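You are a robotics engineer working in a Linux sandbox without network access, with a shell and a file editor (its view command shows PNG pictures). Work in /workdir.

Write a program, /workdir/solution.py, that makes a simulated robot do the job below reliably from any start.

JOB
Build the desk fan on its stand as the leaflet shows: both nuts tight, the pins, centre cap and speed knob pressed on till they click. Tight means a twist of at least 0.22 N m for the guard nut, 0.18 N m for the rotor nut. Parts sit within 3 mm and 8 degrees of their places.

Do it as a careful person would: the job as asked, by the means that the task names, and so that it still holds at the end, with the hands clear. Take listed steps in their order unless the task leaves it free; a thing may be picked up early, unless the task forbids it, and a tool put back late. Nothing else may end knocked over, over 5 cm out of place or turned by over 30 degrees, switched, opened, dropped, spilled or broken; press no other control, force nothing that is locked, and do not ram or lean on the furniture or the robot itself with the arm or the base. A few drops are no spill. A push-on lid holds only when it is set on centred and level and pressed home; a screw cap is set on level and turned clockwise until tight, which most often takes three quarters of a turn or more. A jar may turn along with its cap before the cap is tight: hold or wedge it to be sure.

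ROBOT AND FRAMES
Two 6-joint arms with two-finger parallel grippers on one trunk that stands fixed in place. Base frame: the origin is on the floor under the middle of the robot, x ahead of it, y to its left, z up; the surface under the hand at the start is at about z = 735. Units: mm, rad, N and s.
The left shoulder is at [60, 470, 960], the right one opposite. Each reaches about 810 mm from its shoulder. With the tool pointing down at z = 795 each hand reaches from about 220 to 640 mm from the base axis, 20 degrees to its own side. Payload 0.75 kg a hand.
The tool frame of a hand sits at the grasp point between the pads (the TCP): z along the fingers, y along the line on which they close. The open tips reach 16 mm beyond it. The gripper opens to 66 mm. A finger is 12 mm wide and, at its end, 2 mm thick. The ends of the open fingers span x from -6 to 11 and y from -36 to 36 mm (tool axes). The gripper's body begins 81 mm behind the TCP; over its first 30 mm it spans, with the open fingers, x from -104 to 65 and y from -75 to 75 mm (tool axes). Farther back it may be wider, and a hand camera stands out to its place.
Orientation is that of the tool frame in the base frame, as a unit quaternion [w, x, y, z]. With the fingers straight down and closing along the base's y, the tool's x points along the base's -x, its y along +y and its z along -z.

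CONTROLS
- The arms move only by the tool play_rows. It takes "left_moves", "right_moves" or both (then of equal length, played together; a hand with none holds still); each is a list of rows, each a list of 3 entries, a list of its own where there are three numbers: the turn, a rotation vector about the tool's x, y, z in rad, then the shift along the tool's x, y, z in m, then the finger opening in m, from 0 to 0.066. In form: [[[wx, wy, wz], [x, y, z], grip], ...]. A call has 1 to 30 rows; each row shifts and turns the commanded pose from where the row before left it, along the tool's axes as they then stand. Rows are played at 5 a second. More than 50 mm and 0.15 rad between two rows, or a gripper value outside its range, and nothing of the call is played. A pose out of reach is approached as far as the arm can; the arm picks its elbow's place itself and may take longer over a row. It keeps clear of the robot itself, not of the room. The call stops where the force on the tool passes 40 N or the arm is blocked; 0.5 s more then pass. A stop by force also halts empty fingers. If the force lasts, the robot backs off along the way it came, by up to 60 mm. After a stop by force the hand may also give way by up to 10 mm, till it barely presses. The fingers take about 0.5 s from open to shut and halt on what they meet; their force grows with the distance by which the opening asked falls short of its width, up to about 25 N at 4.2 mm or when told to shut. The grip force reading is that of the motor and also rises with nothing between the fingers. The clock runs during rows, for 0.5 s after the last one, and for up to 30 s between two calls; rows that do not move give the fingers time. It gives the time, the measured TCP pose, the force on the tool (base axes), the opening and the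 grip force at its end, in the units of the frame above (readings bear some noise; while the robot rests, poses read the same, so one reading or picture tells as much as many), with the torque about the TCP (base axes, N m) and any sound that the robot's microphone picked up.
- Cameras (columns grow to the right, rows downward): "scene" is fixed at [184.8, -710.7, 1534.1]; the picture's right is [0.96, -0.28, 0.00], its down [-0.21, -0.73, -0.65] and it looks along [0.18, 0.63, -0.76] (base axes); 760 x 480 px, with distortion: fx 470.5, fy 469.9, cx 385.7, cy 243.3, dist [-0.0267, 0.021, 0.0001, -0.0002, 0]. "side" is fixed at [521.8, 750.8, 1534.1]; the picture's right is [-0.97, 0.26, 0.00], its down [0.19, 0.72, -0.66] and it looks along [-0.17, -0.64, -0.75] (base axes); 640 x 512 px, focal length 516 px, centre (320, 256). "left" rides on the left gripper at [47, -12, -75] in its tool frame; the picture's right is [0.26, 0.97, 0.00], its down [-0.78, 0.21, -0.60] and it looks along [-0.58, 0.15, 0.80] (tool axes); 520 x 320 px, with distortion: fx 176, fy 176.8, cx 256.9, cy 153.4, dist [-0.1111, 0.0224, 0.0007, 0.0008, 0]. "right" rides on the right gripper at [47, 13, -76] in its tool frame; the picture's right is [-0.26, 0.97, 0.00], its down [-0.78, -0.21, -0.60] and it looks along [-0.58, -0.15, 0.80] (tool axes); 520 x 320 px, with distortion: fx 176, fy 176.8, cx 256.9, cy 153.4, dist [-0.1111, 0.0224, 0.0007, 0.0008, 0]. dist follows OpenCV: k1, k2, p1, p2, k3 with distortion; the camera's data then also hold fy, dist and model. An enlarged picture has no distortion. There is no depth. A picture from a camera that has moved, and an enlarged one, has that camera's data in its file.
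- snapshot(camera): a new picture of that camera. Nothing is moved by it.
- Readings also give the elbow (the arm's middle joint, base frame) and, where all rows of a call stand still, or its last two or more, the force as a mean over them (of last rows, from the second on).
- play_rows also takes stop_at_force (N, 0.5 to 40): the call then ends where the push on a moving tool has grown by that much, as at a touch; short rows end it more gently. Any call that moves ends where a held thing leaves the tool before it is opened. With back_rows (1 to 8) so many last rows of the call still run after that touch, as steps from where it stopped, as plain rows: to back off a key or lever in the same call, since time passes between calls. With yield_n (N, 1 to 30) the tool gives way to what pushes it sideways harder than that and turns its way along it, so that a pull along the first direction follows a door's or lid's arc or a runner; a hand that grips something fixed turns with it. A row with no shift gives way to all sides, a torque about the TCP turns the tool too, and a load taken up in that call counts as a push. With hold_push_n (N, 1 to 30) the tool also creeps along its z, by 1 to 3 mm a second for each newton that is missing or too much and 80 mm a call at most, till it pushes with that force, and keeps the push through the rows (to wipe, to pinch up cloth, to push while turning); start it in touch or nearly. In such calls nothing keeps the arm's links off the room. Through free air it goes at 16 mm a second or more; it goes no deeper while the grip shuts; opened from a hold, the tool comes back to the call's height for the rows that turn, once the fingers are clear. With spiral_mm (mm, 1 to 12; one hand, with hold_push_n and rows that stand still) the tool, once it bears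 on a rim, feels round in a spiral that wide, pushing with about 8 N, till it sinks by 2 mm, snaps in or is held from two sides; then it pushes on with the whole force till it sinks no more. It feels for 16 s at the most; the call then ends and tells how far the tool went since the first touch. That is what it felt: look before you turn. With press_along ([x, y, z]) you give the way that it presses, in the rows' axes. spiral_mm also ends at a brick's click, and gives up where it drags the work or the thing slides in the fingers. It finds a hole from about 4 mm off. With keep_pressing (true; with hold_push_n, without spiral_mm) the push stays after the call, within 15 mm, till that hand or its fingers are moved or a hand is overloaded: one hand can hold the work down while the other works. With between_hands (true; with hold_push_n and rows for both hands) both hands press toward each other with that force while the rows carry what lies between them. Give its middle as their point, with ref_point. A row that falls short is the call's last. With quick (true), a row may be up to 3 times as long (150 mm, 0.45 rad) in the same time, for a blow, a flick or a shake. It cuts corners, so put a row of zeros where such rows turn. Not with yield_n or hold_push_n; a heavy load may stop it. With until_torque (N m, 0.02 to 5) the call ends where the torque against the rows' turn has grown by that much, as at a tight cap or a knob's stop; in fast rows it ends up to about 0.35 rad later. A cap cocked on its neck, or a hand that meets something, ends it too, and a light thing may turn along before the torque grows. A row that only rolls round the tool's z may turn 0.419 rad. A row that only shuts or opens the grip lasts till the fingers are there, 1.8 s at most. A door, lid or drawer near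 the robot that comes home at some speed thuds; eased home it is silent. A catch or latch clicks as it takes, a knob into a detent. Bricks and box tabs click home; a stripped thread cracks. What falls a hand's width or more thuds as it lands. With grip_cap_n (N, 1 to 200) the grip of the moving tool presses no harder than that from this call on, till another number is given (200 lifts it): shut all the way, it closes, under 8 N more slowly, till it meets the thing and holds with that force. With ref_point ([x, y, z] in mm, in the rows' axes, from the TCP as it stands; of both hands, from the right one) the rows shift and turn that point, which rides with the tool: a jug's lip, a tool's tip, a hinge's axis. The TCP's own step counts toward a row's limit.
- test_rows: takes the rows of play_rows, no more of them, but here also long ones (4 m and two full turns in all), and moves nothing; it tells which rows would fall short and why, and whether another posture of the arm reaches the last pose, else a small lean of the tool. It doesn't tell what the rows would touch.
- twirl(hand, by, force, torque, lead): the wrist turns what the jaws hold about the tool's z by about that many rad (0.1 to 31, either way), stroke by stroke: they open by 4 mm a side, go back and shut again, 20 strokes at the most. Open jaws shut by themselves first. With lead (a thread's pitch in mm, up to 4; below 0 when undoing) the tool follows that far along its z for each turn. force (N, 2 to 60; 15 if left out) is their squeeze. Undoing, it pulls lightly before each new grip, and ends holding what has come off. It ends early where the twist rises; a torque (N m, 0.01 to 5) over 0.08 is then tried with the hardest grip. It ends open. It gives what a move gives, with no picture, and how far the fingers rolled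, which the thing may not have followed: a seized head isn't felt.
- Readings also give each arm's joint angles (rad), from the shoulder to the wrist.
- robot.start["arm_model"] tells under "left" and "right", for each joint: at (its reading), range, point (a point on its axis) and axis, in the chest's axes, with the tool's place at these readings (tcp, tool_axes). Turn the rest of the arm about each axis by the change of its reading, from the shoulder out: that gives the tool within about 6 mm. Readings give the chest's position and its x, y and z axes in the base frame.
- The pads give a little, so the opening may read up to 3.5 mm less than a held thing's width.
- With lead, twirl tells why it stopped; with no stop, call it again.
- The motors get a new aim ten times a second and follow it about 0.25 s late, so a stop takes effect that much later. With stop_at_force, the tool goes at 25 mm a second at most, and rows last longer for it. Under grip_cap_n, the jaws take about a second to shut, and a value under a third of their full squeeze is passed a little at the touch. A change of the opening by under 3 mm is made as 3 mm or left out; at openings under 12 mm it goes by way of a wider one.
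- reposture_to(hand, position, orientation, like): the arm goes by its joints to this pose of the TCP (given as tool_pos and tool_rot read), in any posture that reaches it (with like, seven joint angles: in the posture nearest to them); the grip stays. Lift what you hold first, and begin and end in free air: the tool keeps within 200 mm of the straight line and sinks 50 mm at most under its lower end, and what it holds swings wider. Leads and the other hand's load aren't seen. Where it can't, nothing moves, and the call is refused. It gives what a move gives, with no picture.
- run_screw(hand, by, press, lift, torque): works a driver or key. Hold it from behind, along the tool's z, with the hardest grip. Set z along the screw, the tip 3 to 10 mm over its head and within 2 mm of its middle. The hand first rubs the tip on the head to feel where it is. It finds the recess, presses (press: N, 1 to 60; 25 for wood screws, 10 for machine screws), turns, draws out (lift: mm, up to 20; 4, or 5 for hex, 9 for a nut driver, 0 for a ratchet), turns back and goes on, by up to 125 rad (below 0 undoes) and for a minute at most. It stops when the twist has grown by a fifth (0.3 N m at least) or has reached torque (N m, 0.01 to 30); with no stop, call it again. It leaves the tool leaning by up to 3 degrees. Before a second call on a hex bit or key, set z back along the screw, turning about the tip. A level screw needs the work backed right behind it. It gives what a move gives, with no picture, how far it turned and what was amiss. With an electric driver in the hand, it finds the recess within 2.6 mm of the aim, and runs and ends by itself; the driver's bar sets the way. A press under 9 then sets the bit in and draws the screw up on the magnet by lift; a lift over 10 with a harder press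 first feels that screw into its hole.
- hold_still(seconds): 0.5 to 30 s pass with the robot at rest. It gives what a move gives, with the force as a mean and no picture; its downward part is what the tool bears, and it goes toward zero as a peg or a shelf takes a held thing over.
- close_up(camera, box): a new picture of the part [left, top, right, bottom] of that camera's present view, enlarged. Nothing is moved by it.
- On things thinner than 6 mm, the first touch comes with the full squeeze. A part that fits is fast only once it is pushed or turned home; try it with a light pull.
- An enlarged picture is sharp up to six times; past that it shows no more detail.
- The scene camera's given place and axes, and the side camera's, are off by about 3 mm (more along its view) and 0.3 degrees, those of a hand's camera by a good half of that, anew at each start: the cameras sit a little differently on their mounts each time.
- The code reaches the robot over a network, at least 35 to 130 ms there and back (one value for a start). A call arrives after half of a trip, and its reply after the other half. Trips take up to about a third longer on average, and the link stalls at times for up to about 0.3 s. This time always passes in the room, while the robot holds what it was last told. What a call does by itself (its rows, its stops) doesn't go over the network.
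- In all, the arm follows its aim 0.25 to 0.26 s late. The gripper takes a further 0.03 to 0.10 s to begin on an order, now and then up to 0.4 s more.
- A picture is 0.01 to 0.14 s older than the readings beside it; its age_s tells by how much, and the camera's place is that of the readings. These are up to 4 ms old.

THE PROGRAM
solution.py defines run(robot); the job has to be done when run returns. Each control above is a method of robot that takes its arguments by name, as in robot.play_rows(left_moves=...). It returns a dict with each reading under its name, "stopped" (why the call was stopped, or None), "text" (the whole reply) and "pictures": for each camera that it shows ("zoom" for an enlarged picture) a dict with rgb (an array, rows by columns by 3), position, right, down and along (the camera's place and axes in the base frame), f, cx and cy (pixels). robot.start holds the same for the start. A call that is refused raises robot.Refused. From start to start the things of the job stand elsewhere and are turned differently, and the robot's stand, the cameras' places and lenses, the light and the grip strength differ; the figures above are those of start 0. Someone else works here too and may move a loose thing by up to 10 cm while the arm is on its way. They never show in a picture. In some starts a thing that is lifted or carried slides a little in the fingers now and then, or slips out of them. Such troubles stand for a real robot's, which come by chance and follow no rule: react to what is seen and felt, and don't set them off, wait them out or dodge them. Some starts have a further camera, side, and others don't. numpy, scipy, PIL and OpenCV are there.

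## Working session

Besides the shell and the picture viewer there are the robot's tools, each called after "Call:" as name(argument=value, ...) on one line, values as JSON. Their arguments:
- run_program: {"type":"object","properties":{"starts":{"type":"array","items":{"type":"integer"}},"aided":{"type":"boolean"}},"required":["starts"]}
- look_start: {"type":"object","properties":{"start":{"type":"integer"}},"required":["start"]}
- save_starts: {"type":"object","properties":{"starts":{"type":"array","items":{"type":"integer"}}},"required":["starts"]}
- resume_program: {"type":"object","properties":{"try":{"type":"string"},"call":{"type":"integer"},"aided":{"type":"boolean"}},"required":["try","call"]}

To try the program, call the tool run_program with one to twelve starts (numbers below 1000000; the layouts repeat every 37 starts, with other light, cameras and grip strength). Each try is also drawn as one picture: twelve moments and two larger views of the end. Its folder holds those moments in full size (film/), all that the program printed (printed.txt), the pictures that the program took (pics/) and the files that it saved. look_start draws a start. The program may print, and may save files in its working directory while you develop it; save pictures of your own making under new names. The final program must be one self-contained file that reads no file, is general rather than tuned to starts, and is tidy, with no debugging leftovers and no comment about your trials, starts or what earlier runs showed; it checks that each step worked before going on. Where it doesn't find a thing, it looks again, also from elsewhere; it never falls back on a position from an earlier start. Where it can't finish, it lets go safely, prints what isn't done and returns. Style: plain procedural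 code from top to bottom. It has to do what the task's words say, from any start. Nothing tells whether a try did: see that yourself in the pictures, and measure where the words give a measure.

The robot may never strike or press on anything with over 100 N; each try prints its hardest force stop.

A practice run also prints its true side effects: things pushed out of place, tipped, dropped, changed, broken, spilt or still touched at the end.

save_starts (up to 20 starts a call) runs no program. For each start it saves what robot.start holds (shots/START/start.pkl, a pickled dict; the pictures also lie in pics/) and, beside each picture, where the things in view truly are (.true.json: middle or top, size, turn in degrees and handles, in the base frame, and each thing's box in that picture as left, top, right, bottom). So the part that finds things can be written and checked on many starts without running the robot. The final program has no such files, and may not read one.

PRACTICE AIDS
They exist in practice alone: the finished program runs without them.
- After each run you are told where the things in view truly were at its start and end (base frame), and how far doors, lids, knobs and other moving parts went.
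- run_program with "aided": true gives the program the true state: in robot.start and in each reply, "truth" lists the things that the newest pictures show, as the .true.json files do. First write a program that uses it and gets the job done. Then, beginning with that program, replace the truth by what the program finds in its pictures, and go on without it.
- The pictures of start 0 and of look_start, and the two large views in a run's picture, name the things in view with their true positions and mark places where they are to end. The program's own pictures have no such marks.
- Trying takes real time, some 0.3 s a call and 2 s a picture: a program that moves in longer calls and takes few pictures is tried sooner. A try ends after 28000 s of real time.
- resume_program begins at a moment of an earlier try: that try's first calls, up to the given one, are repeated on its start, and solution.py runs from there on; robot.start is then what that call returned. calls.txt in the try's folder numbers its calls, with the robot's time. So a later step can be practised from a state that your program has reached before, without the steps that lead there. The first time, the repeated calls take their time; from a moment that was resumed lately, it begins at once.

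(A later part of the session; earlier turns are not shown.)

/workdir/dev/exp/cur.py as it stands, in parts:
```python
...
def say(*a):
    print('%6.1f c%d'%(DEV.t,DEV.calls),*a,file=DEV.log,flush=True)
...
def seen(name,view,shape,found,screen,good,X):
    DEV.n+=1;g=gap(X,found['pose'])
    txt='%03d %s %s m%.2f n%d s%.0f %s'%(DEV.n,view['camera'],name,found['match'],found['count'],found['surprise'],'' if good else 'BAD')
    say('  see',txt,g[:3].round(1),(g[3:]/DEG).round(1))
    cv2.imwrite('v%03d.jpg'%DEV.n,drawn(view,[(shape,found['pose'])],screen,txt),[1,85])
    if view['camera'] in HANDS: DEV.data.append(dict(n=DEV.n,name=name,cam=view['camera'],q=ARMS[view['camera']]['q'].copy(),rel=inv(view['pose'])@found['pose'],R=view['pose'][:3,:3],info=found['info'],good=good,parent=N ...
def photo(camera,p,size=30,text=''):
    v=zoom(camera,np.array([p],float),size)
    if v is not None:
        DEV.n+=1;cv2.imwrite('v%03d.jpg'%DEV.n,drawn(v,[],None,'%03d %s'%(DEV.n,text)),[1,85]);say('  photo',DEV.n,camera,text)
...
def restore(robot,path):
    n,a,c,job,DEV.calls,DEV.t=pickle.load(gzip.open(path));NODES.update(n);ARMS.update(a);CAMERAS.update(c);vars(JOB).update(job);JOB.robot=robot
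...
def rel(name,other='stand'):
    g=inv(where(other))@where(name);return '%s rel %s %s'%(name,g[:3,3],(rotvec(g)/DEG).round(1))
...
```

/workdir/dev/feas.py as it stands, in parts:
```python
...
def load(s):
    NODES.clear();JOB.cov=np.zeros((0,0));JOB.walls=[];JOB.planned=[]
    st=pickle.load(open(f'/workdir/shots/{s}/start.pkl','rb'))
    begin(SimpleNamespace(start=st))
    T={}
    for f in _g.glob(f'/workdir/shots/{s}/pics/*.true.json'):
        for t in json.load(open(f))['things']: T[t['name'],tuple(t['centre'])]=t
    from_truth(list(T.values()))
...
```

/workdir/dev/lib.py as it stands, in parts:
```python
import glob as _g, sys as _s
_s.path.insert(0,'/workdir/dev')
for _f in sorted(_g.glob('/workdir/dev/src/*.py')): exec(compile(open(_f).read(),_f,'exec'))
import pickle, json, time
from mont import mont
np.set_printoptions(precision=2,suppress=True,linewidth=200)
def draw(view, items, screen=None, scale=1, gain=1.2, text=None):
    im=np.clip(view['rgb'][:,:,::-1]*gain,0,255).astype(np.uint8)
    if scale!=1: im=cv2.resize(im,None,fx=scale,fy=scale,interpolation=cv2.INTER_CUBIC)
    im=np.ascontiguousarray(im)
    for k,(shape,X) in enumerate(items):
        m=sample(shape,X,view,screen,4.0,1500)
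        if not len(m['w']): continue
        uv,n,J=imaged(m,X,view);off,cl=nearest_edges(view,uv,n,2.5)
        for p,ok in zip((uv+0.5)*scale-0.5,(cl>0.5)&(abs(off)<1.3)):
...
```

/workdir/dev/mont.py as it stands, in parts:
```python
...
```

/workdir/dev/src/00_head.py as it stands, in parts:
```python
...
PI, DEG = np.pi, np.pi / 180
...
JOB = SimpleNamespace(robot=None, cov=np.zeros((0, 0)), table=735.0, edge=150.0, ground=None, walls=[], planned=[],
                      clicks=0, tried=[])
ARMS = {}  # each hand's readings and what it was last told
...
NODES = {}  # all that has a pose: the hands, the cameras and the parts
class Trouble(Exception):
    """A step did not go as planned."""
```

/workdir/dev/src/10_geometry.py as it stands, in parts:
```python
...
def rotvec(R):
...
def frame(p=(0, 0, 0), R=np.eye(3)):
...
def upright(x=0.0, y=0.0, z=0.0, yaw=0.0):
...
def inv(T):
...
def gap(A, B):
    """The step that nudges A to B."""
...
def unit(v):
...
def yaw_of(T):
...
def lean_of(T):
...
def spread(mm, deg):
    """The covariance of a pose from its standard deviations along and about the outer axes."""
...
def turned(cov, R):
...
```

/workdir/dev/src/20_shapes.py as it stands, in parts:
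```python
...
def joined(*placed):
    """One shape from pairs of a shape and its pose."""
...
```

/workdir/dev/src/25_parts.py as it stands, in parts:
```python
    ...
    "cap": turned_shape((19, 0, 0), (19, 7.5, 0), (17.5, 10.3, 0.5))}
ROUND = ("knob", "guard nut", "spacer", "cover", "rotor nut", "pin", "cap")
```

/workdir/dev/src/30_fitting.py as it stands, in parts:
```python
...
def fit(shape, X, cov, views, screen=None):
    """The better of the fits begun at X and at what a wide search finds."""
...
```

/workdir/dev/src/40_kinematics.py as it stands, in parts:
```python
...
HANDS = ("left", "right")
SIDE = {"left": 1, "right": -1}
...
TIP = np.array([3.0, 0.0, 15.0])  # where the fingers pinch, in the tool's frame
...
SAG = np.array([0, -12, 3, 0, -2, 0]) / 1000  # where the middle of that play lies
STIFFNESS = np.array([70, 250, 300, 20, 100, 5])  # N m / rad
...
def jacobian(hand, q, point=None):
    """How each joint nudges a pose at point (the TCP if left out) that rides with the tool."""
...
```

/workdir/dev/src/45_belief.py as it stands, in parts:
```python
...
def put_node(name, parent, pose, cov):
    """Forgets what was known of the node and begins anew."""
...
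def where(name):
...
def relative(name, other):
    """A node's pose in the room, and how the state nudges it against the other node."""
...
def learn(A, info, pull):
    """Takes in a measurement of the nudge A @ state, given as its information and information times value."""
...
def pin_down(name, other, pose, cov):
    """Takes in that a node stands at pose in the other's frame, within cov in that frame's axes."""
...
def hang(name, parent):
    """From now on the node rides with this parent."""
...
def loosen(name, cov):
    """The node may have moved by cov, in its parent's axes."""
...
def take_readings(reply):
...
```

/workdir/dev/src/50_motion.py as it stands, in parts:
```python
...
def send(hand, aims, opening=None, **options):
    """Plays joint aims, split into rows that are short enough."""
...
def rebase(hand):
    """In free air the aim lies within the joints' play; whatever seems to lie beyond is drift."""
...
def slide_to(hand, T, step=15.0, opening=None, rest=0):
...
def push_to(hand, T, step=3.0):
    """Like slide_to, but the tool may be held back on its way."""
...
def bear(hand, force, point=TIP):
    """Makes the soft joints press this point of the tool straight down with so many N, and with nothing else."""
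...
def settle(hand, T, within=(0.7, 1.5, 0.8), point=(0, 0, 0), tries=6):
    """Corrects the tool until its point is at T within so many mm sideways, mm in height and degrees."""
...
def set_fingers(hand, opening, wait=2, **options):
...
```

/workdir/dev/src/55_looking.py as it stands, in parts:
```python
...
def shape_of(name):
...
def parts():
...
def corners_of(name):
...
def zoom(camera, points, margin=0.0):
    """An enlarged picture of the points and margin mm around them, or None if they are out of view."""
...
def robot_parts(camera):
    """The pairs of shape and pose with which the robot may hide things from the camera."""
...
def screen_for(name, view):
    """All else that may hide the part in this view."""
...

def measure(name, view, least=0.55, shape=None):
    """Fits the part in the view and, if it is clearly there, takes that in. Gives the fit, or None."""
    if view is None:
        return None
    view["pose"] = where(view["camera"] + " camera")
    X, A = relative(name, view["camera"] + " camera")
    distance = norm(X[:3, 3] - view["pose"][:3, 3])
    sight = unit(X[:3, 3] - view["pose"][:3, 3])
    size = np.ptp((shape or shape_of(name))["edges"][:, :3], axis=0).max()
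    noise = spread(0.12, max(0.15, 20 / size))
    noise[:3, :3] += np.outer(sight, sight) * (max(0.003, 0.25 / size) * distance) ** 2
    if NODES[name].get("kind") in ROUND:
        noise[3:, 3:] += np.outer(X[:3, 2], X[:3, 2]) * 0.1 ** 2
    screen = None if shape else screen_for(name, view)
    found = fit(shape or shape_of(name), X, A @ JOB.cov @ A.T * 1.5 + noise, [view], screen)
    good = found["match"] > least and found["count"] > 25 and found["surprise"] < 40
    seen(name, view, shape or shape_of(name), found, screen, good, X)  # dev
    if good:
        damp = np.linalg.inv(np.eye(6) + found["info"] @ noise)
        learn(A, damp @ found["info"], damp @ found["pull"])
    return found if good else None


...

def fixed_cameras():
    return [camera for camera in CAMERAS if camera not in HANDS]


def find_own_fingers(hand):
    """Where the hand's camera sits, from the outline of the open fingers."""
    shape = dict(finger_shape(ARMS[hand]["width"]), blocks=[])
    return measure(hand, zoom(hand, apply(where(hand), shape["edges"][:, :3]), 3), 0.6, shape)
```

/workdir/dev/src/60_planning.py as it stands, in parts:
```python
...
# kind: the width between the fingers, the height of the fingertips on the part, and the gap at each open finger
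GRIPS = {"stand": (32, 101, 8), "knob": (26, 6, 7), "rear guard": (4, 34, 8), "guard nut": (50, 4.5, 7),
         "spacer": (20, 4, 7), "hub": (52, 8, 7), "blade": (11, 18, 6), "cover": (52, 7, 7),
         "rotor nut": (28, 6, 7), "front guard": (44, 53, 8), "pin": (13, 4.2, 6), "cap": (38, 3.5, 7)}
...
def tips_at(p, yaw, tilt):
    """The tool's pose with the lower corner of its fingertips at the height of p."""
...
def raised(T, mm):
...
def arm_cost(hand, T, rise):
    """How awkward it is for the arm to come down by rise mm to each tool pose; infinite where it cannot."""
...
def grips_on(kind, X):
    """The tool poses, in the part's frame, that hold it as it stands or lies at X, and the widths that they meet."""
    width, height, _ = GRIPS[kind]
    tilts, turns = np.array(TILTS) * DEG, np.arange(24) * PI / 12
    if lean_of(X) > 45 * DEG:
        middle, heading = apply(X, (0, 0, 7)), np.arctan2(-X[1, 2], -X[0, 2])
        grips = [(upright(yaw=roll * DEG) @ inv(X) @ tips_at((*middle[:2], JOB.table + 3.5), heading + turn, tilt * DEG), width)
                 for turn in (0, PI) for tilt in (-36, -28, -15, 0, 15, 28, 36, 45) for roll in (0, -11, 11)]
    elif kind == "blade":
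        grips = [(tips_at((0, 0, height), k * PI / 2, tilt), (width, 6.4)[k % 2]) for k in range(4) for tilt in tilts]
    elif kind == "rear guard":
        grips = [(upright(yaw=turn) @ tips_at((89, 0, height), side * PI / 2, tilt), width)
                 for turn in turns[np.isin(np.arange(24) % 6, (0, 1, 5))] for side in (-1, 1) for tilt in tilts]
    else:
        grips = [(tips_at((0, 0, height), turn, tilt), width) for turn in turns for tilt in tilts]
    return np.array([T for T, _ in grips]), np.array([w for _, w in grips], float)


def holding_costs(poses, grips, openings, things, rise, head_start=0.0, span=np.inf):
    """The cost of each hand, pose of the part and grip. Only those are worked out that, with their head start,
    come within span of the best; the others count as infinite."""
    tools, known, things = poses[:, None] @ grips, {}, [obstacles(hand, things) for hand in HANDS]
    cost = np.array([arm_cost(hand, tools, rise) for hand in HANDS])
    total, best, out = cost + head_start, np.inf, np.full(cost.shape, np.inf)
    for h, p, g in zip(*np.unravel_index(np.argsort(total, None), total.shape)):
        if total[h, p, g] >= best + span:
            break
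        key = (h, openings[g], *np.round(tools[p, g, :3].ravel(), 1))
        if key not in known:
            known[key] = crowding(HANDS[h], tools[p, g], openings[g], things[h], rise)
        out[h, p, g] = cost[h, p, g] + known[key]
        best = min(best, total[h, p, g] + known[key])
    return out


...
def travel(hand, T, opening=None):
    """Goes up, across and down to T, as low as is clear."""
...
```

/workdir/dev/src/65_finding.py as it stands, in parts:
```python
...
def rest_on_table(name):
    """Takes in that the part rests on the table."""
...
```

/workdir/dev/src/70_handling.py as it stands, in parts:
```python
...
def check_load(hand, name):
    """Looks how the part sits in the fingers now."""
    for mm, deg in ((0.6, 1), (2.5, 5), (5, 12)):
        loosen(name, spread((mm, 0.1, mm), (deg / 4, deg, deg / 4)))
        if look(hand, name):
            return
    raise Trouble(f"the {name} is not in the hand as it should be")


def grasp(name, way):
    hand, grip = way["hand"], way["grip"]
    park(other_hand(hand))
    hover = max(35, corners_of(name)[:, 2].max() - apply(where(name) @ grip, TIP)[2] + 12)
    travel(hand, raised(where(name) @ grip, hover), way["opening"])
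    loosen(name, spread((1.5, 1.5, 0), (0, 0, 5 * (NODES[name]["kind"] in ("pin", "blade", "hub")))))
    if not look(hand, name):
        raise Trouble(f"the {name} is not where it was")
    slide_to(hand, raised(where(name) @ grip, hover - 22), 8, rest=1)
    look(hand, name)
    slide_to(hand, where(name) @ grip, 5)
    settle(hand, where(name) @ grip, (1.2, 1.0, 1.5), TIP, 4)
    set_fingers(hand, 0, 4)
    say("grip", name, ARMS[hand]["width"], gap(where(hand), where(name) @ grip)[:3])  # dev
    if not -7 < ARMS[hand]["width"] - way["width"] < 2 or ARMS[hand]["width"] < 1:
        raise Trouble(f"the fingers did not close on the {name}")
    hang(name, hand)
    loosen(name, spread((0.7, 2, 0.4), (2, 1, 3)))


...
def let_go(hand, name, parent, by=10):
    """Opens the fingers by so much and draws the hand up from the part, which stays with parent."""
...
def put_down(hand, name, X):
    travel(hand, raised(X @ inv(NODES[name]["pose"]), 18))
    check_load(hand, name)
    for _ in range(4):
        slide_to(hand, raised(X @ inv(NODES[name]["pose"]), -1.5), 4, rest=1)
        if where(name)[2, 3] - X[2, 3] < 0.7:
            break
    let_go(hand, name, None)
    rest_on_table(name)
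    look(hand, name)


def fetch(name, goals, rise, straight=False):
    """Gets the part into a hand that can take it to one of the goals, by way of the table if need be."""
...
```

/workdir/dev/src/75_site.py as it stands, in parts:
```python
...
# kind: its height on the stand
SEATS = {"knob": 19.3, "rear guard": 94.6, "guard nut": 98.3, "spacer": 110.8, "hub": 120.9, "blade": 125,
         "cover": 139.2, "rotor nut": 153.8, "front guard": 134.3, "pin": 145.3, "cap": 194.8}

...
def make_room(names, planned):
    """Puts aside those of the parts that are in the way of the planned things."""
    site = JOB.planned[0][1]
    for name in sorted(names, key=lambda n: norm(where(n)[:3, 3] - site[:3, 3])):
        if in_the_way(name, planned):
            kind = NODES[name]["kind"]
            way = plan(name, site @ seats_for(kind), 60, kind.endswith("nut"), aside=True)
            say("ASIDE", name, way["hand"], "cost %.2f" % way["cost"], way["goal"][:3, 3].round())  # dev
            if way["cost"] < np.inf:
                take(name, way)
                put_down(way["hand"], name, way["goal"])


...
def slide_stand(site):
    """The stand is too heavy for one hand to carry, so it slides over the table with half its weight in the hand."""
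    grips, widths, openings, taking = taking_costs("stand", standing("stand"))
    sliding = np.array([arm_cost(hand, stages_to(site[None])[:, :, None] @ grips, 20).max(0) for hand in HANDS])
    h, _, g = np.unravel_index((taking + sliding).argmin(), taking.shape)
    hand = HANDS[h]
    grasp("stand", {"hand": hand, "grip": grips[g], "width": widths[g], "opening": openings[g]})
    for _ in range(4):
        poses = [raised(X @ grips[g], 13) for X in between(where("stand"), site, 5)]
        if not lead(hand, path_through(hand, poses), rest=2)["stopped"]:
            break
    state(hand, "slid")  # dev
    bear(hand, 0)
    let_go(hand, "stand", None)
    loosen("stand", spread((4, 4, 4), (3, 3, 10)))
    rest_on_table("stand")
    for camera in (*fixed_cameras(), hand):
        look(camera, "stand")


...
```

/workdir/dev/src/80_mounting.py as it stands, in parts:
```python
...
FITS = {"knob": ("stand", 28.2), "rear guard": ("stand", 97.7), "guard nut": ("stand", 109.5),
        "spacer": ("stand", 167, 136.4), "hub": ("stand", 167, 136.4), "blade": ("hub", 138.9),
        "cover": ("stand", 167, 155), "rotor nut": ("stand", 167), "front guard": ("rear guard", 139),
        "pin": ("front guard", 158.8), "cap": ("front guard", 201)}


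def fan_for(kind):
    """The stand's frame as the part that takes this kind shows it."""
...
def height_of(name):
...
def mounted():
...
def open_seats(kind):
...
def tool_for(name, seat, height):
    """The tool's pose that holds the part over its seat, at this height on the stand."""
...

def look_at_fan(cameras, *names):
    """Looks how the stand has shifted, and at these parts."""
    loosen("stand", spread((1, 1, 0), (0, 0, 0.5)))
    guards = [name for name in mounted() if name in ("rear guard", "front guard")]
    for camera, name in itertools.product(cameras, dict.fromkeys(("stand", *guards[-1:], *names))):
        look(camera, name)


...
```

View /workdir/runs/024_start0/film.png

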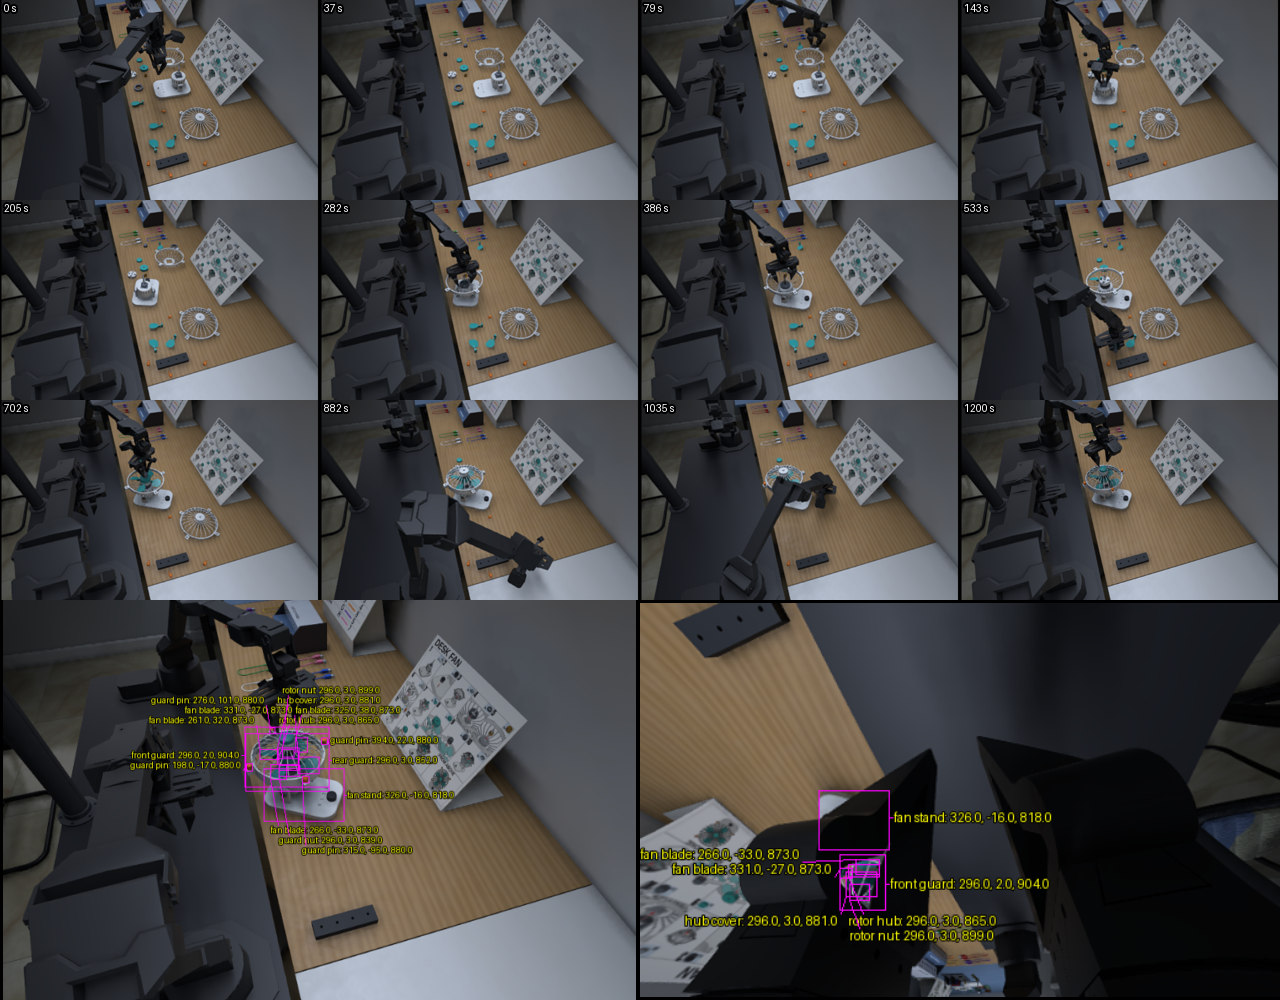

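```bash
cd /workdir
cat > dev/S <<'E'
#!/bin/bash
# S start from n: compact log
W=170 /workdir/dev/G $1 "${2:-SITE}" 3000 | sed 's/^ *[0-9.]* c[0-9]* //' | paste -sd' ' | sed 's/ \(=====\|PLAN\|ASIDE\|grip\|lined\|pushed\|bear\|spiral\|load\|DONE\|TROUBLE\|GONE\|  <\|NUT\|stroke\|  more\|twist\|down\)/\n\1/g' | cut -c1-190 | head -${3:-70}
E
chmod +x dev/S; RUN=023 dev/S 9 "=====" 90
```

```text
===== knob
PLAN knob left cost 1.09 True [371. -66. 754.] tilt [15. 15.]
grip knob 25.0 [-0.51  0.44 -0.06]
lined up False knob rel [   0.19 -112.1    30.14] [  0.3   0.9 -89.8]
pushed tip [371.7 -66.4 769.6] w 25.0 F [  6.7 -14.    3.6] pre [-1.5 -0.3  2.4] knob rel [   1.71 -113.15   27.39] [  0.2   0.  -89.9]
bear 3 tip [369.8 -64.6 762.7] w 24.9 F [-1.2  2.6  5.1] pre [-2.5  4.7 -8.7] knob rel [  -0.2  -111.27   20.49] [  0.2   0.6 -89.8]
bear 6 tip [369.4 -64.2 761.8] w 24.9 F [-2.5  3.6 10.7] pre [ -5.7   8.4 -20.3] knob rel [  -0.54 -110.86   19.59] [  0.2   0.7 -89.6]
bear 9 tip [369.4 -64.1 761.4] w 24.9 F [ 1.3 -1.8 15.3] pre [ -7.7  11.1 -26.3] knob rel [  -0.63 -110.85   19.2 ] [  0.    0.9 -89.3]
  < play_rows None ['heard: snap']
bear 12 tip [369.4 -64.  760.5] w 24.9 F [-5.9  9.2 17.5] pre [ -9.5  13.3 -31.3] knob rel [  -0.62 -110.73   18.31] [ -0.1   1.2 -89.1]
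load knob rel [  -0.49 -110.84   18.78] [ -0.1   0.8 -89.3]
DONE knob rel [  -0.35 -111.69   20.  ] [  0.2   1.  -89.7]
===== room
===== rear guard
PLAN rear guard left cost 0.16 True [369.  47. 830.] tilt [0. 0.]
grip rear guard 3.6 [-0.86  0.01 -0.26]
lined up False rear guard rel [ 0.34 -1.76 99.92] [-0.3 -0.4  0.3]
pushed tip [279.2  44.6 866.1] w 3.6 F [ 2.2 -2.1  4.4] pre [  0.7   3.7 -11.8] rear guard rel [-0.8  -2.4  96.43] [-0.3 -0.  -0.2]
bear tip [277.   45.7 862.2] w 3.9 F [-0.3  3.3  2.9] pre [ -4.3   2.6 -10.5] rear guard rel [-3.35 -0.97 91.56] [ 0.2  0.6 -0.2]
down tip [279.1  45.8 863.1] w 3.6 F [ 2.3 -5.4 -2.2] pre [2.5 0.7 5.2] rear guard rel [-0.98 -0.45 93.31] [0.1 0.  0.1]
DONE rear guard rel [-0.89 -0.09 94.56] [-0.1 -0.   0.3]
===== guard nut
PLAN guard nut left cost 0.02 True [369.  47. 833.] tilt [0. 0.]
grip guard nut 48.7 [ 0.2  -0.23  0.68]
lined up True guard nut rel [  0.09   0.36 111.14] [ -0.   -0.  -29.9]
pushed tip [369.3  46.9 845.2] w 48.6 F [-2.   2.7  8.5] pre [ -1.    1.9 -11.5] guard nut rel [  0.25  -0.56 106.35] [ -0.1   0.1 -29.9]
bear tip [369.3  47.  845.2] w 48.6 F [-9.1 13.   7.9] pre [ -2.7   3.4 -14.1]
stroke 0 2.74 False -0.08 guard nut rel [  3.61  -4.22 105.42] [  1.1  -1.5 173.3]
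NUT guard nut rel [ -0.13  -0.38 106.19] [  0.2  -0.1 173.3] stand rel [372.7   43.16 735.02] [ 0.1 -0.1 -0.2] regrip False [-0.03 -0.76 -0.48]
bear tip [374.2  40.4 846. ] w 46.0 F [-5.   7.3  6.6] pre [ -2.9   3.4 -14.2]
stroke 1 5.69 False -0.08 guard nut rel [ -0.2   -0.12 103.88] [  -0.2    0.6 -152.8]
NUT guard nut rel [ -0.14  -0.21 104.79] [   0.    -0.1 -153. ] stand rel [372.8   43.31 735.02] [ 0.1 -0.1 -0.4] regrip True [-0.14 -0.1  -0.39]
bear tip [373.8  39.9 843.9] w 46.5 F [-6.7  9.8  8.8] pre [ -2.9   3.6 -14.2]
stroke 2 5.69 False -0.04 guard nut rel [  0.43   0.15 102.43] [   0.4    0.2 -118.9]
NUT guard nut rel [  0.01  -0.12 103.48] [   0.1   -0.2 -119.8] stand rel [372.7   43.73 735.02] [ 0.1 -0.1 -0.9] regrip False [ 1.44 -0.82  1.43]
bear tip [372.2  41.  838.9] w 47.2 F [ 3.8 -5.4 13.1] pre [ -2.9   3.7 -13.6]
stroke 3 5.7 False -0.05 guard nut rel [ 0.03  0.7  99.48] [  0.8   0.  -86.5]
NUT guard nut rel [ -0.3    0.06 102.23] [  0.1  -0.1 -86.2] stand rel [372.61  40.09 735.01] [ 0.1 -0.   3.7] regrip False [-1.91  3.11 -3.49]
bear tip [375.   33.6 844.1] w 45.9 F [-0.7 -0.4  9.1] pre [ -2.8   3.6 -14.3]
stroke 4 5.68 False -0.06 guard nut rel [-1.65  0.7  99.15] [  0.4   0.5 -51.9]
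NUT guard nut rel [ -0.41  -0.02 101.01] [ -0.   -0.1 -51.6] stand rel [371.8   40.8  735.01] [ 0.1 -0.   1.7] regrip False [ 0.52  0.11 -0.21]
bear tip [372.6  36.7 840.2] w 46.8 F [-1.9  4.3  9.1] pre [ -3.2   4.  -14.3]
stroke 5 5.69 False -0.06 guard nut rel [ 1.82 -1.4  98.23] [  0.3  -0.9 -18. ]
NUT guard nut rel [-0.27 -0.14 99.81] [ -0.1  -0.2 -18.2] stand rel [371.89  40.31 735.01] [ 0.1 -0.   1.1] regrip True [ 0.16 -0.11  0.37]
bear tip [372.2  37.2 837.2] w 47.1 F [ 6.7 -9.  19.3] pre [ -6.3   7.7 -27.1]
  < play_rows stopped in row 7 (left hand): the torque grew by the amount asked; the commanded pose is now the measured one []
stroke 6 0.95 True 0.09 guard nut rel [-0.51  0.52 95.79] [ -1.    0.3 -72.5]
twist 0.02
  more 0.023 -0.11 [ 2.9 -5.  18.6]
  more 0.049 -0.22 [-5.8  6.8 15.4]
  more 0.038 -0.18 [ 3.5 -5.2 17.8]
  more 0.051 -0.3 [-6.5  8.8 14.6] stand rel [371.42  40.54 735.01] [ 0.1 -0.   1.2]
  more 0.069 -0.13 [-3.1  3.6 16.1]
  more 0.017 -0.42 [-3.3  3.6 15.9]
  more 0.023 -0.68 [-6.6  7.3 15.1]
  more 0.039 -0.76 [-5.8  7.2 15.8] stand rel [371.4   40.66 735.01] [ 0.1 -0.1  1.2]
  more 0.068 -0.59 [ 2.5 -3.4 19.1]
  more 0.035 -0.8 [-5.6  5.8 14. ]
  more 0.101 -0.23 [-4.4  6.5 16. ]
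  more 0.005 -0.72 [-6.6  9.6 15. ] stand rel [371.48  40.61 735.01] [ 0.1 -0.1  1.1]
  more 0.082 -0.4 [ 1.3 -1.9 17. ]
  more 0.069 -0.24 [-0.2  0.2 17.9]
  more 0.018 -0.53 [-5.   6.8 15.5]
  more 0.066 -0.38 [-4.7  6.5 16. ] stand rel [371.53  40.49 735.01] [ 0.1 -0.1  1.1]
  more 0.013 -0.7 [-5.6  7.3 15.3]
  more 0.05 -0.67 [-6.   7.2 14.8]
  more 0.045 -0.72 [-2.3  1.9 14.6]
  more 0.07 -0.54 [-0.6  0.6 15.7] stand rel [371.59  40.5  735.01] [ 0.1 -0.1  1. ]
  more 0.05 -0.54 [ 1.6 -3.6 19.4]
  more 0.047 -0.55 [-2.8  2.6 14.1]
  more 0.088 -0.21 [-1.2  0.8 16.2]
  more 0.026 -0.43 [-1.4  1.1 16.4] stand rel [371.61  40.47 735.01] [ 0.1 -0.1  1. ]
  more 0.028 -0.68 [ 0.  -0.8 18.6]
  more 0.047 -0.64 [-0.6 -2.1 17.9]
  more 0.067 -0.49 [-5.2  4.9 16.6]
  more 0.031 -0.66 [ 4.3 -7.4 20.1] stand rel [370.38  41.46 735.01] [ 0.1 -0.1 -1.4]
  more 0.082 -0.48 [ 0.8 -2.6 19.5]
  more 0.012 -0.75 [ 2.6 -6.2 21.4]
NUT guard nut rel [-0.33  0.54 99.05] [  -0.4    0.  -148.6] stand rel [371.16  41.14 735.02] [ 0.1 -0.1 -1.1]
DONE guard nut rel [-0.19  0.16 99.12] [  -0.    -0.4 -148. ] end; real 548
```

```bash
cd /workdir
cat > /tmp/t3.py <<'E'
import sys;sys.path.insert(0,'/workdir/dev')
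from lib import *
import glob
for f in glob.glob('/workdir/runs/021*/k.pkl'):
  D=pickle.load(open(f,'rb'))
  for h in HANDS:
    for tag in ('still','free','touch'):
        d=[x for x in D if x['h']==h and x['tag']==tag]
        tau=np.array([jacobian(h,x['q']).T@(x['W']*[1e-3,1e-3,1e-3,1,1,1]) for x in d]);e=np.array([x['aim']-x['q'] for x in d])
        r=(e+tau/STIFFNESS)*1000
        print(f[-18:-6],h,tag,'tau/K mean',(-tau/STIFFNESS*1000).mean(0).round(1),'sd',(tau/STIFFNESS*1000).std(0).round(1),'resid mean',r.mean(0).round(1),'sd diff',(np.diff(r,axis=0).std(0)).round(1))
E
python /tmp/t3.py
```

```text
s/021_start0 left still tau/K mean [ 3.5  1.1 -1.8  2.1 -3.3 -7.5] sd [1.5 0.7 0.8 1.  1.  3.7] resid mean [-8.9 -0.4 -7.1  2.4 15.3 -4.6] sd diff [1.5 1.2 1.6 1.6 2.  2.7]
s/021_start0 left free tau/K mean [-0.  -0.5 -4.5  0.1 -6.8  1.1] sd [2.9 1.8 2.9 4.  4.1 7.4] resid mean [-6.3 -3.8 -5.1  2.  14.5 -4.9] sd diff [5.  4.2 3.  5.2 4.8 9.3]
s/021_start0 left touch tau/K mean [-3.   6.1 -1.7 -4.8 -7.6 -1.4] sd [ 7.4 10.   9.1 10.3 17.5 15.8] resid mean [-1.4 -4.1  1.4  5.9 -1.3 -0.8] sd diff [ 3.6 10.1  3.9 11.8 16.6 25.5]
s/021_start0 right still tau/K mean [-0.8 -4.7 -2.   3.7  0.1 10.7] sd [3.6 0.4 0.3 5.  0.5 3.6] resid mean [  2.6 -16.9  -3.7   1.3   3.6 -12.3] sd diff [4.7 1.  0.7 6.1 1.3 4.8]
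s/021_start0 right free tau/K mean [ 0.1 -3.1 -1.5  2.1 -0.2  3.8] sd [ 3.4  3.5  2.9  5.7  5.5 10.3] resid mean [ -0.  -13.4  -1.7  -0.7   2.2  -2.6] sd diff [ 5.8  3.2  4.1  9.6  5.4 14.4]
s/021_start0 right touch tau/K mean [-0.   0.7  0.2 -0.1 -0.5  0.2] sd [ 4.5  4.1  4.8  7.   8.5 12.6] resid mean [-0.9 -0.3 -1.2 -3.7  1.6 -0.2] sd diff [ 6.6  9.7  5.2  8.2 12.2 19.9]
```

```bash
cd /workdir/dev/src; python - <<'E'
def sub(f,a,b):
    s=open(f).read();assert s.count(a)==1,(f,a,s.count(a));open(f,'w').write(s.replace(a,b))
s=open('55_looking.py').read()
a=s.index('def measure(');b=s.index('def fixed_cameras')
s=s[:a]+'''def measure(name, view, drifts=(), least=0.62, shape=None):
    """Fits the part in the view and, if it is clearly there, takes that in. Where it fits badly, the part may
    have moved by one of the drifts. Gives the fit, or None."""
    if view is None:
        return None
    view["pose"] = where(view["camera"] + " camera")
    X, A = relative(name, view["camera"] + " camera")
    distance = norm(X[:3, 3] - view["pose"][:3, 3])
    sight = unit(X[:3, 3] - view["pose"][:3, 3])
    size = np.ptp((shape or shape_of(name))["edges"][:, :3], axis=0).max()
    noise = spread(0.12, max(0.15, 20 / size))
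    noise[:3, :3] += np.outer(sight, sight) * (max(0.003, 0.25 / size) * distance) ** 2
    if NODES[name].get("kind") in ROUND:
        noise[3:, 3:] += np.outer(X[:3, 2], X[:3, 2]) * 0.1 ** 2
    screen, best = None if shape else screen_for(name, view), {"match": -1}
    for drift in (np.zeros((6, 6)), *drifts):
        cov = A @ JOB.cov @ A.T + turned(drift, where(NODES[name]["parent"])[:3, :3])
        found = fit(shape or shape_of(name), X, 1.5 * cov + noise, [view], screen)
        if best["match"] < 0 or found["match"] > best["match"] + 0.05 or best["surprise"] > 30:
            best = dict(found, drift=drift)
        if best["count"] <= 25 or best["match"] > 0.8 and best["surprise"] < 30:
            break
    good = best["match"] > least and best["count"] > 25 and best["surprise"] < 40
    seen(name, view, shape or shape_of(name), best, screen, good, X)  # dev
    if good:
        loosen(name, best["drift"])
        damp = np.linalg.inv(np.eye(6) + best["info"] @ noise)
        learn(relative(name, view["camera"] + " camera")[1], damp @ best["info"], damp @ best["pull"])
    return best if good else None


def look(camera, name, *drifts, least=0.62):
    X, A = relative(name, camera + " camera")
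    doubt = np.sqrt(np.trace((A @ JOB.cov @ A.T + sum(drifts[:1]))[:3, :3]))
    return measure(name, zoom(camera, corners_of(name), 3 + 2 * doubt), drifts, least)


def on_top(mm, deg):
    """How a thing may drift that stays on what it rests on."""
    return spread((mm, mm, 0), (0, 0, deg))


'''+s[b:]
s=s.replace('3), 0.6, shape)','3), (), 0.6, shape)')
open('55_looking.py','w').write(s)
sub('70_handling.py','''    for mm, deg in ((0.6, 1), (2.5, 5), (5, 12)):
        loosen(name, spread((mm, 0.1, mm), (deg / 4, deg, deg / 4)))
        if look(hand, name):
            return
    raise Trouble(f"the {name} is not in the hand as it should be")
''','''    slips = [spread((mm, 0.1, mm), (deg / 4, deg, deg / 4)) for mm, deg in ((0.6, 1), (2.5, 5), (5, 14))]
    loosen(name, slips[0])
    if ARMS[hand]["width"] < 1 or not look(hand, name, *slips[1:], least=0.55):
        raise Trouble(f"the {name} is not in the hand as it should be")
''')
sub('70_handling.py','''    if not look(hand, name):
        raise Trouble(f"the {name} is not where it was")''','''    if not look(hand, name, on_top(6, 20), least=0.58):
        raise Trouble(f"the {name} is not where it was")''')
sub('70_handling.py','''    loosen(name, spread((1.5, 1.5, 0), (0, 0, 5 * (NODES[name]["kind"] in ("pin", "blade", "hub")))))
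''','''    loosen(name, on_top(1.5, 5 * (NODES[name]["kind"] in ("pin", "blade", "hub"))))
''')
sub('70_handling.py','''    look(hand, name)
    slide_to(hand, where(name) @ grip, 5)
    settle(hand, where(name) @ grip, (1.2, 1.0, 1.5), TIP, 4)
''','''    look(hand, name, on_top(6, 20))
    slide_to(hand, where(name) @ grip, 5)
    settle(hand, where(name) @ grip, (1.2, 1.2, 1.5), TIP)
''')
sub('70_handling.py','''    rest_on_table(name)
    look(hand, name)
''','''    rest_on_table(name)
    look(hand, name, on_top(6, 20))
''')
sub('60_planning.py','JOB.table + 3.5), heading','JOB.table + 2.3), heading')
sub('60_planning.py','''        grips = [(tips_at((0, 0, height), turn, tilt), width) for turn in turns for tilt in tilts]''','''        centred = frame((2.5 * (kind in TIGHT), 0, 0))  # a nut's axis has to be that of the wrist
        grips = [(tips_at((0, 0, height), turn, tilt) @ centred, width) for turn in turns for tilt in tilts]''')
sub('60_planning.py','"guard nut": (50, 4.5, 7)','"guard nut": (50, 5.5, 7)')
sub('60_planning.py','''    cost = np.array([arm_cost(hand, tools, rise) for hand in HANDS])
    total,''','''    cost = np.array([arm_cost(hand, tools, rise) for hand in HANDS])
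    for hand, T in JOB.tried:
        cost[HANDS.index(hand)] += 1.5 * (norm((tools - T)[..., :3, :] * [300, 300, 300, 1], axis=(-2, -1)) < 90)
    total,''')
sub('25_parts.py','''"pin", "cap")
''','''"pin", "cap")
CLICKING = ("knob", "pin", "cap")
TIGHT = {"guard nut": 0.22, "rotor nut": 0.18}  # N m
''')
s=open('75_site.py').read().replace('kind.endswith("nut")','kind in TIGHT').replace('"knob": 19.3','"knob": 19.7').replace('"cap": 194.8','"cap": 195.3')
s=s.replace('''    loosen("stand", spread((4, 4, 4), (3, 3, 10)))
    rest_on_table("stand")
    for camera in (*fixed_cameras(), hand):
        look(camera, "stand")
''','''    loosen("stand", spread((4, 4, 4), (3, 3, 6)))
    rest_on_table("stand")
    look_at_fan([*fixed_cameras(), hand])
''')
open('75_site.py','w').write(s+'\n\n')
s=open('80_mounting.py').read()
a=s.index('def look_at_fan(')
s=s[:a]+'''def search_stand(camera):
    """Searches round about for the stand, with all that is on it."""
    X, view = where("stand"), zoom(camera, corners_of("stand"), 130)
    if view:
        shape = joined(*[(shape_of(name), inv(X) @ where(name)) for name in ["stand"] + mounted()])
        cov, screen = spread((45, 45, 1.5), (0.3, 0.3, 6)), joined(*robot_parts(camera))
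        best = max((fit(shape, X @ upright(yaw=k * PI / 12), cov, [view], screen) for k in range(24)),
                   key=lambda found: found["match"] * min(found["count"], 200))
        say("SEARCH", camera, best["match"], best["count"], gap(X, best["pose"]))  # dev
        if best["match"] > 0.68 and best["count"] > 100:
            put_node("stand", None, best["pose"], spread(3, 1.5))
            rest_on_table("stand")
            return True
    return False


def look_at_fan(cameras, *names):
    """Looks how the stand has shifted, and at these parts."""
    loosen("stand", on_top(1, 0.5))
    guard = [name for name in mounted() if name in ("rear guard", "front guard")][-1:]
    for last in (False, True):
        found = [look(camera, "stand", on_top(4, 4), on_top(10, 15), least=0.66) for camera in cameras]
        if any(found) or last or not any(search_stand(camera) for camera in cameras):
            break
    for camera, name in itertools.product(cameras, dict.fromkeys(guard + list(names))):
        if name != "stand":
            look(camera, name)


def off_seat(name, seat):
    """How far the part is from the seat: mm sideways, mm too high, and degrees."""
    miss = inv(fan_for(NODES[name]["kind"]) @ seat) @ where(name)
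    angle = lean_of(miss) if NODES[name]["kind"] in ROUND else norm(rotvec(miss))
    return norm(miss[:2, 3]), miss[2, 3], angle / DEG


def bring(name):
    """Fetches the part and holds it over its place. Gives the hand and the seat."""
    kind = NODES[name]["kind"]
    (base, gate, *_), seats = FITS[kind], open_seats(kind)
    way = fetch(name, fan_for(kind) @ seats, gate - SEATS[kind] + 15, kind in TIGHT)
    hand, seat = way["hand"], seats[way["index"]]
    for height in (45, 20):
        travel(hand, tool_for(name, seat, gate + height))
        check_load(hand, name)
        look_at_fan([*fixed_cameras(), hand], base, name)
    return hand, seat


def line_up(hand, name, seat, gate):
    """Holds the part just over its way in."""
    if height_of(name) < gate + 3:
        slide_to(hand, raised(where(hand), gate + 9 - height_of(name)), 4)
    slide_to(hand, tool_for(name, seat, gate + 6), 5, rest=1)
    check_load(hand, name)
    look_at_fan([hand], FITS[NODES[name]["kind"]][0])
    ok = settle(hand, tool_for(name, seat, gate + 2.5), (0.6, 1.2, 0.8), NODES[name]["pose"][:3, 3])
    say("lined up", ok, rel(name))  # dev


def press(hand, name, forces, depth=-np.inf):
    """Presses the part down with one force after the other, till it clicks or has sunk to depth."""
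    clicks = JOB.clicks
    for force in forces:
        if JOB.clicks == clicks and height_of(name) > depth:
            bear(hand, force, NODES[name]["pose"][:3, 3])
            say("bear", force, ARMS[hand]["force"], rel(name))  # dev


def feel_round(hand):
    """Feels in a spiral for the way in."""
    arm, down = ARMS[hand], (-where(hand)[2, :3]).tolist()
    if not send(hand, [arm["aim"]] * 5, hold_push_n=8, spiral_mm=3, press_along=down)["stopped"]:
        send(hand, [arm["aim"]] * 8, hold_push_n=1, press_along=down)
        arm["aim"] = arm["q"] + SAG


def enter(hand, name, seat, gate):
    """Gets the part past a narrow place. The cap is tight on its peg from the first."""
    forces, inside = FIRMLY if name == "cap" else (4,), max(gate - 2.5, seat[2, 3] + 1.5)
    for _ in range(4):
        line_up(hand, name, seat, gate)
        push_to(hand, tool_for(name, seat, max(gate - 5.5, seat[2, 3] - 2)), 2)
        say("pushed", rel(name))  # dev
        press(hand, name, forces, inside)
        if height_of(name) > inside:
            feel_round(hand)
            say("spiral", rel(name))  # dev
            press(hand, name, forces, inside)
        check_load(hand, name)
        look_at_fan([hand], FITS[NODES[name]["kind"]][0])
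        say("load", rel(name), np.array(off_seat(name, seat)))  # dev
        if height_of(name) < inside + 0.5 and off_seat(name, seat)[0] < 3:
            return
    raise Trouble(f"the {name} does not go in")


def release(hand, name, seat):
    """Lets go of the part and looks whether it sits as it should."""
    kind = NODES[name]["kind"]
    base = FITS[kind][0]
    bear(hand, 0)
    let_go(hand, name, base)
    loosen(name, spread((0.5, 0.5, 2), 1))
    look_at_fan([*fixed_cameras(), hand], base)
    found = [look(camera, name, spread(3, 6)) for camera in (hand, *fixed_cameras())]
    aside, high, angle = off_seat(name, seat)
    say("DONE", rel(name), np.array([aside, high, angle]), [bool(f) for f in found])  # dev
    if not any(found) or aside > 2.4 or abs(high) > 1.8 or angle > 6.5:
        hang(name, None)
        raise Trouble(f"the {name} does not sit right")
    spin = 1e3 if kind in ROUND else 1.5
    pin_down(name, base, inv(where(base)) @ fan_for(kind) @ seat, spread((0.4, 0.4, 1), (0.7, 0.7, spin)))


def put_on(name):
    kind, clicks = NODES[name]["kind"], JOB.clicks
    hand, seat = bring(name)
    for gate in FITS[kind][1:]:
        if gate == FITS[kind][1] or height_of(name) > gate - 2.5:
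            enter(hand, name, seat, gate)
    if JOB.clicks == clicks:
        push_to(hand, tool_for(name, seat, seat[2, 3] - 1))
        say("down", rel(name))  # dev
        if kind in CLICKING:
            press(hand, name, FIRMLY)
        else:
            press(hand, name, (3, 7), seat[2, 3] + 0.7)
    release(hand, name, seat)


'''
s=s.replace('''("front guard", 201)}
''','''("front guard", 201.3)}
FIRMLY = (7, 11, 15, 19, 23, 27, 30)  # N
''')
open('80_mounting.py','w').write(s)
open('85_nuts.py','w').write('''# ---------------------------------------------------------------- the nuts

STROKE = 2.85  # the wrist rolls from so far on one side to so far on the other


def rolled(hand):
    return -SIDE[hand] * ARMS[hand]["q"][5]


def roll(hand, by, step, **options):
    """Rolls the wrist, clockwise seen from the hand. Gives whether it was stopped."""
    arm, n = ARMS[hand], int(np.ceil(abs(by) / step + 1e-6))
    for k in range(0, n, 30):
        rows = [[[0, 0, by / n], [0, 0, 0], arm["opening"] / 1000]] * min(30, n - k)
        reply = JOB.robot.play_rows(**{hand + "_moves": rows}, **options)
        take_readings(reply)
        arm["aim"] = arm["q"] if reply["stopped"] else arm["aim"] - np.eye(6)[5] * SIDE[hand] * by / n * len(rows)
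        if reply["stopped"]:
            return True
    return False


def regrip(hand, name):
    """Opens, rolls back, looks how high the nut stands and takes it anew."""
    width, height, _ = GRIPS[name]
    bear(hand, 0)
    set_fingers(hand, width + 12)
    hang(name, "stand")
    rebase(hand)
    roll(hand, -STROKE - rolled(hand), 0.41)
    rebase(hand)
    loosen(name, spread((0.5, 0.5, 2), 0.5))
    look_at_fan([hand, *fixed_cameras()], name)
    say("NUT", rel(name), rel("stand", None))  # dev
    for _ in range(2):
        T = where("stand") @ tips_at((0, 0, height_of(name) + height), 0, 0) @ frame((2.5, 0, 0))
        T = T @ upright(yaw=yaw_of(inv(T) @ where(hand)))
        if settle(hand, T, (1.2, 1.5, 1.2)):
            break
    set_fingers(hand, 0, 3)
    say("regrip", gap(where(hand), T)[:3], ARMS[hand]["width"])  # dev
    hang(name, hand)
    if ARMS[hand]["width"] < width - 8:
        raise Trouble(f"the fingers did not close on the {name}")


''')
E
cat > ../exp/e14.py <<'E'
def snap(h,name,tag):
    p=where(name)[:3,3]
    for c in (*fixed_cameras(),h): photo(c,p,35,tag)
def steps(h,name,n,by,limit,force):
    a=ARMS[h];z0=height_of(name);bear(h,force,(0,0,15));out=[];r0=rolled(h)
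    for j in range(n):
        roll(h,by,abs(by)/2);out.append('%.2f:%.2f/%.1f'%(rolled(h)-r0,-a['twist'],height_of(name)-z0))
        if abs(a['twist'])>limit: break
    say('twist',force,' '.join(out))
    return abs(a['twist'])>limit
def main(robot):
    restore(robot,'/workdir/runs/023_start9/ck_rear_guard.pkl.gz')
    name='guard nut';h,seat=bring(name);enter(h,name,seat,FITS[name][1]);a=ARMS[h]
    for k in range(14):
        if k==3: steps(h,name,8,0.1,0.6,14);regrip(h,name)
        near=height_of(name)<seat[2,3]+2.2;z0=height_of(name)
        bear(h,2,(0,0,15));r0=rolled(h);st=roll(h,STROKE-r0,0.1 if near else 0.35,until_torque=0.1 if near else 0.2)
        say('stroke',k,round(rolled(h)-r0,2),st,round(a['twist'],2),round(height_of(name)-z0,1))
        regrip(h,name)
        if st and height_of(name)<seat[2,3]+0.8: break
    for lim in (0.35,0.35,0.55,0.8):
        steps(h,name,20,0.04,lim,14);snap(h,name,'t');regrip(h,name)
    steps(h,name,20,-0.04,2,14);regrip(h,name)
E
cd ..; ./x.sh exp/e14.py; grep "CHECKPOINT rear" ../runs/023_start9/log.txt
```

```text
2028 lines
 213.0 c226 CHECKPOINT rear guard real 217
```

Call:
resume_program(try="023_start9", call=226, aided=true)

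```text
start 9: the program ran to its end; ended at 553 s after 367 calls; force stops 0; side effects: df base is still touched; picture: runs/025_start9/film.png
truly, at the start (base frame, mm): fan stand middle [535.0, 23.0, 818.0], turned -13.0 degrees; rear guard middle [673.0, 284.0, 757.0], turned -176.0 degrees; brass spacer middle [409.0, -67.0, 740.0], turned -65.0 degrees; rotor hub middle [490.0, 313.0, 744.0], turned 31.0 degrees; fan blade middle [385.0, 1.0, 748.0], turned -19.0 degrees; fan blade middle [356.0, -301.0, 748.0], turned -21.0 degrees; fan blade middle [644.0, -409.0, 748.0], turned 1.0 degrees; fan blade middle [437.0, -217.0, 748.0], turned -114.0 degrees; hub cover middle [467.0, 218.0, 742.0], turned 153.0 degrees; front guard middle [599.0, -250.0, 768.0], turned -87.0 degrees; guard nut middle [401.0, 76.0, 741.0], turned 97.0 degrees; rotor nut middle [448.0, 410.0, 745.0], turned 32.0 degrees; guard pin middle [382.0, -121.0, 742.0], turned -51.0 degrees; guard pin middle [440.0, -277.0, 742.0], turned 2.0 degrees; guard pin middle [318.0, -380.0, 742.0], turned 106.0 degrees; guard pin middle [427.0, -332.0, 742.0], turned -113.0 degrees
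truly, at the end (base frame, mm): fan stand middle [361.0, 61.0, 819.0], turned -51.0 degrees; rear guard middle [389.0, 83.0, 852.0], turned 129.0 degrees; brass spacer middle [477.0, -137.0, 740.0], turned -65.0 degrees; rotor hub middle [490.0, 313.0, 744.0], turned 31.0 degrees; fan blade middle [376.0, 332.0, 748.0], turned 72.0 degrees; fan blade middle [356.0, -301.0, 748.0], turned -21.0 degrees; fan blade middle [644.0, -409.0, 748.0], turned 1.0 degrees; fan blade middle [437.0, -217.0, 748.0], turned -114.0 degrees; hub cover middle [467.0, 218.0, 742.0], turned 153.0 degrees; front guard middle [599.0, -250.0, 768.0], turned -87.0 degrees; guard nut middle [388.0, 83.0, 839.0], turned 35.0 degrees; rotor nut middle [448.0, 410.0, 745.0], turned 32.0 degrees; guard pin middle [382.0, -121.0, 742.0], turned -51.0 degrees; guard pin middle [440.0, -277.0, 742.0], turned 2.0 degrees; guard pin middle [318.0, -380.0, 742.0], turned 106.0 degrees; guard pin middle [427.0, -332.0, 742.0], turned -113.0 degrees
<run_path>.Trouble: the fingers did not close on the guard nut
```

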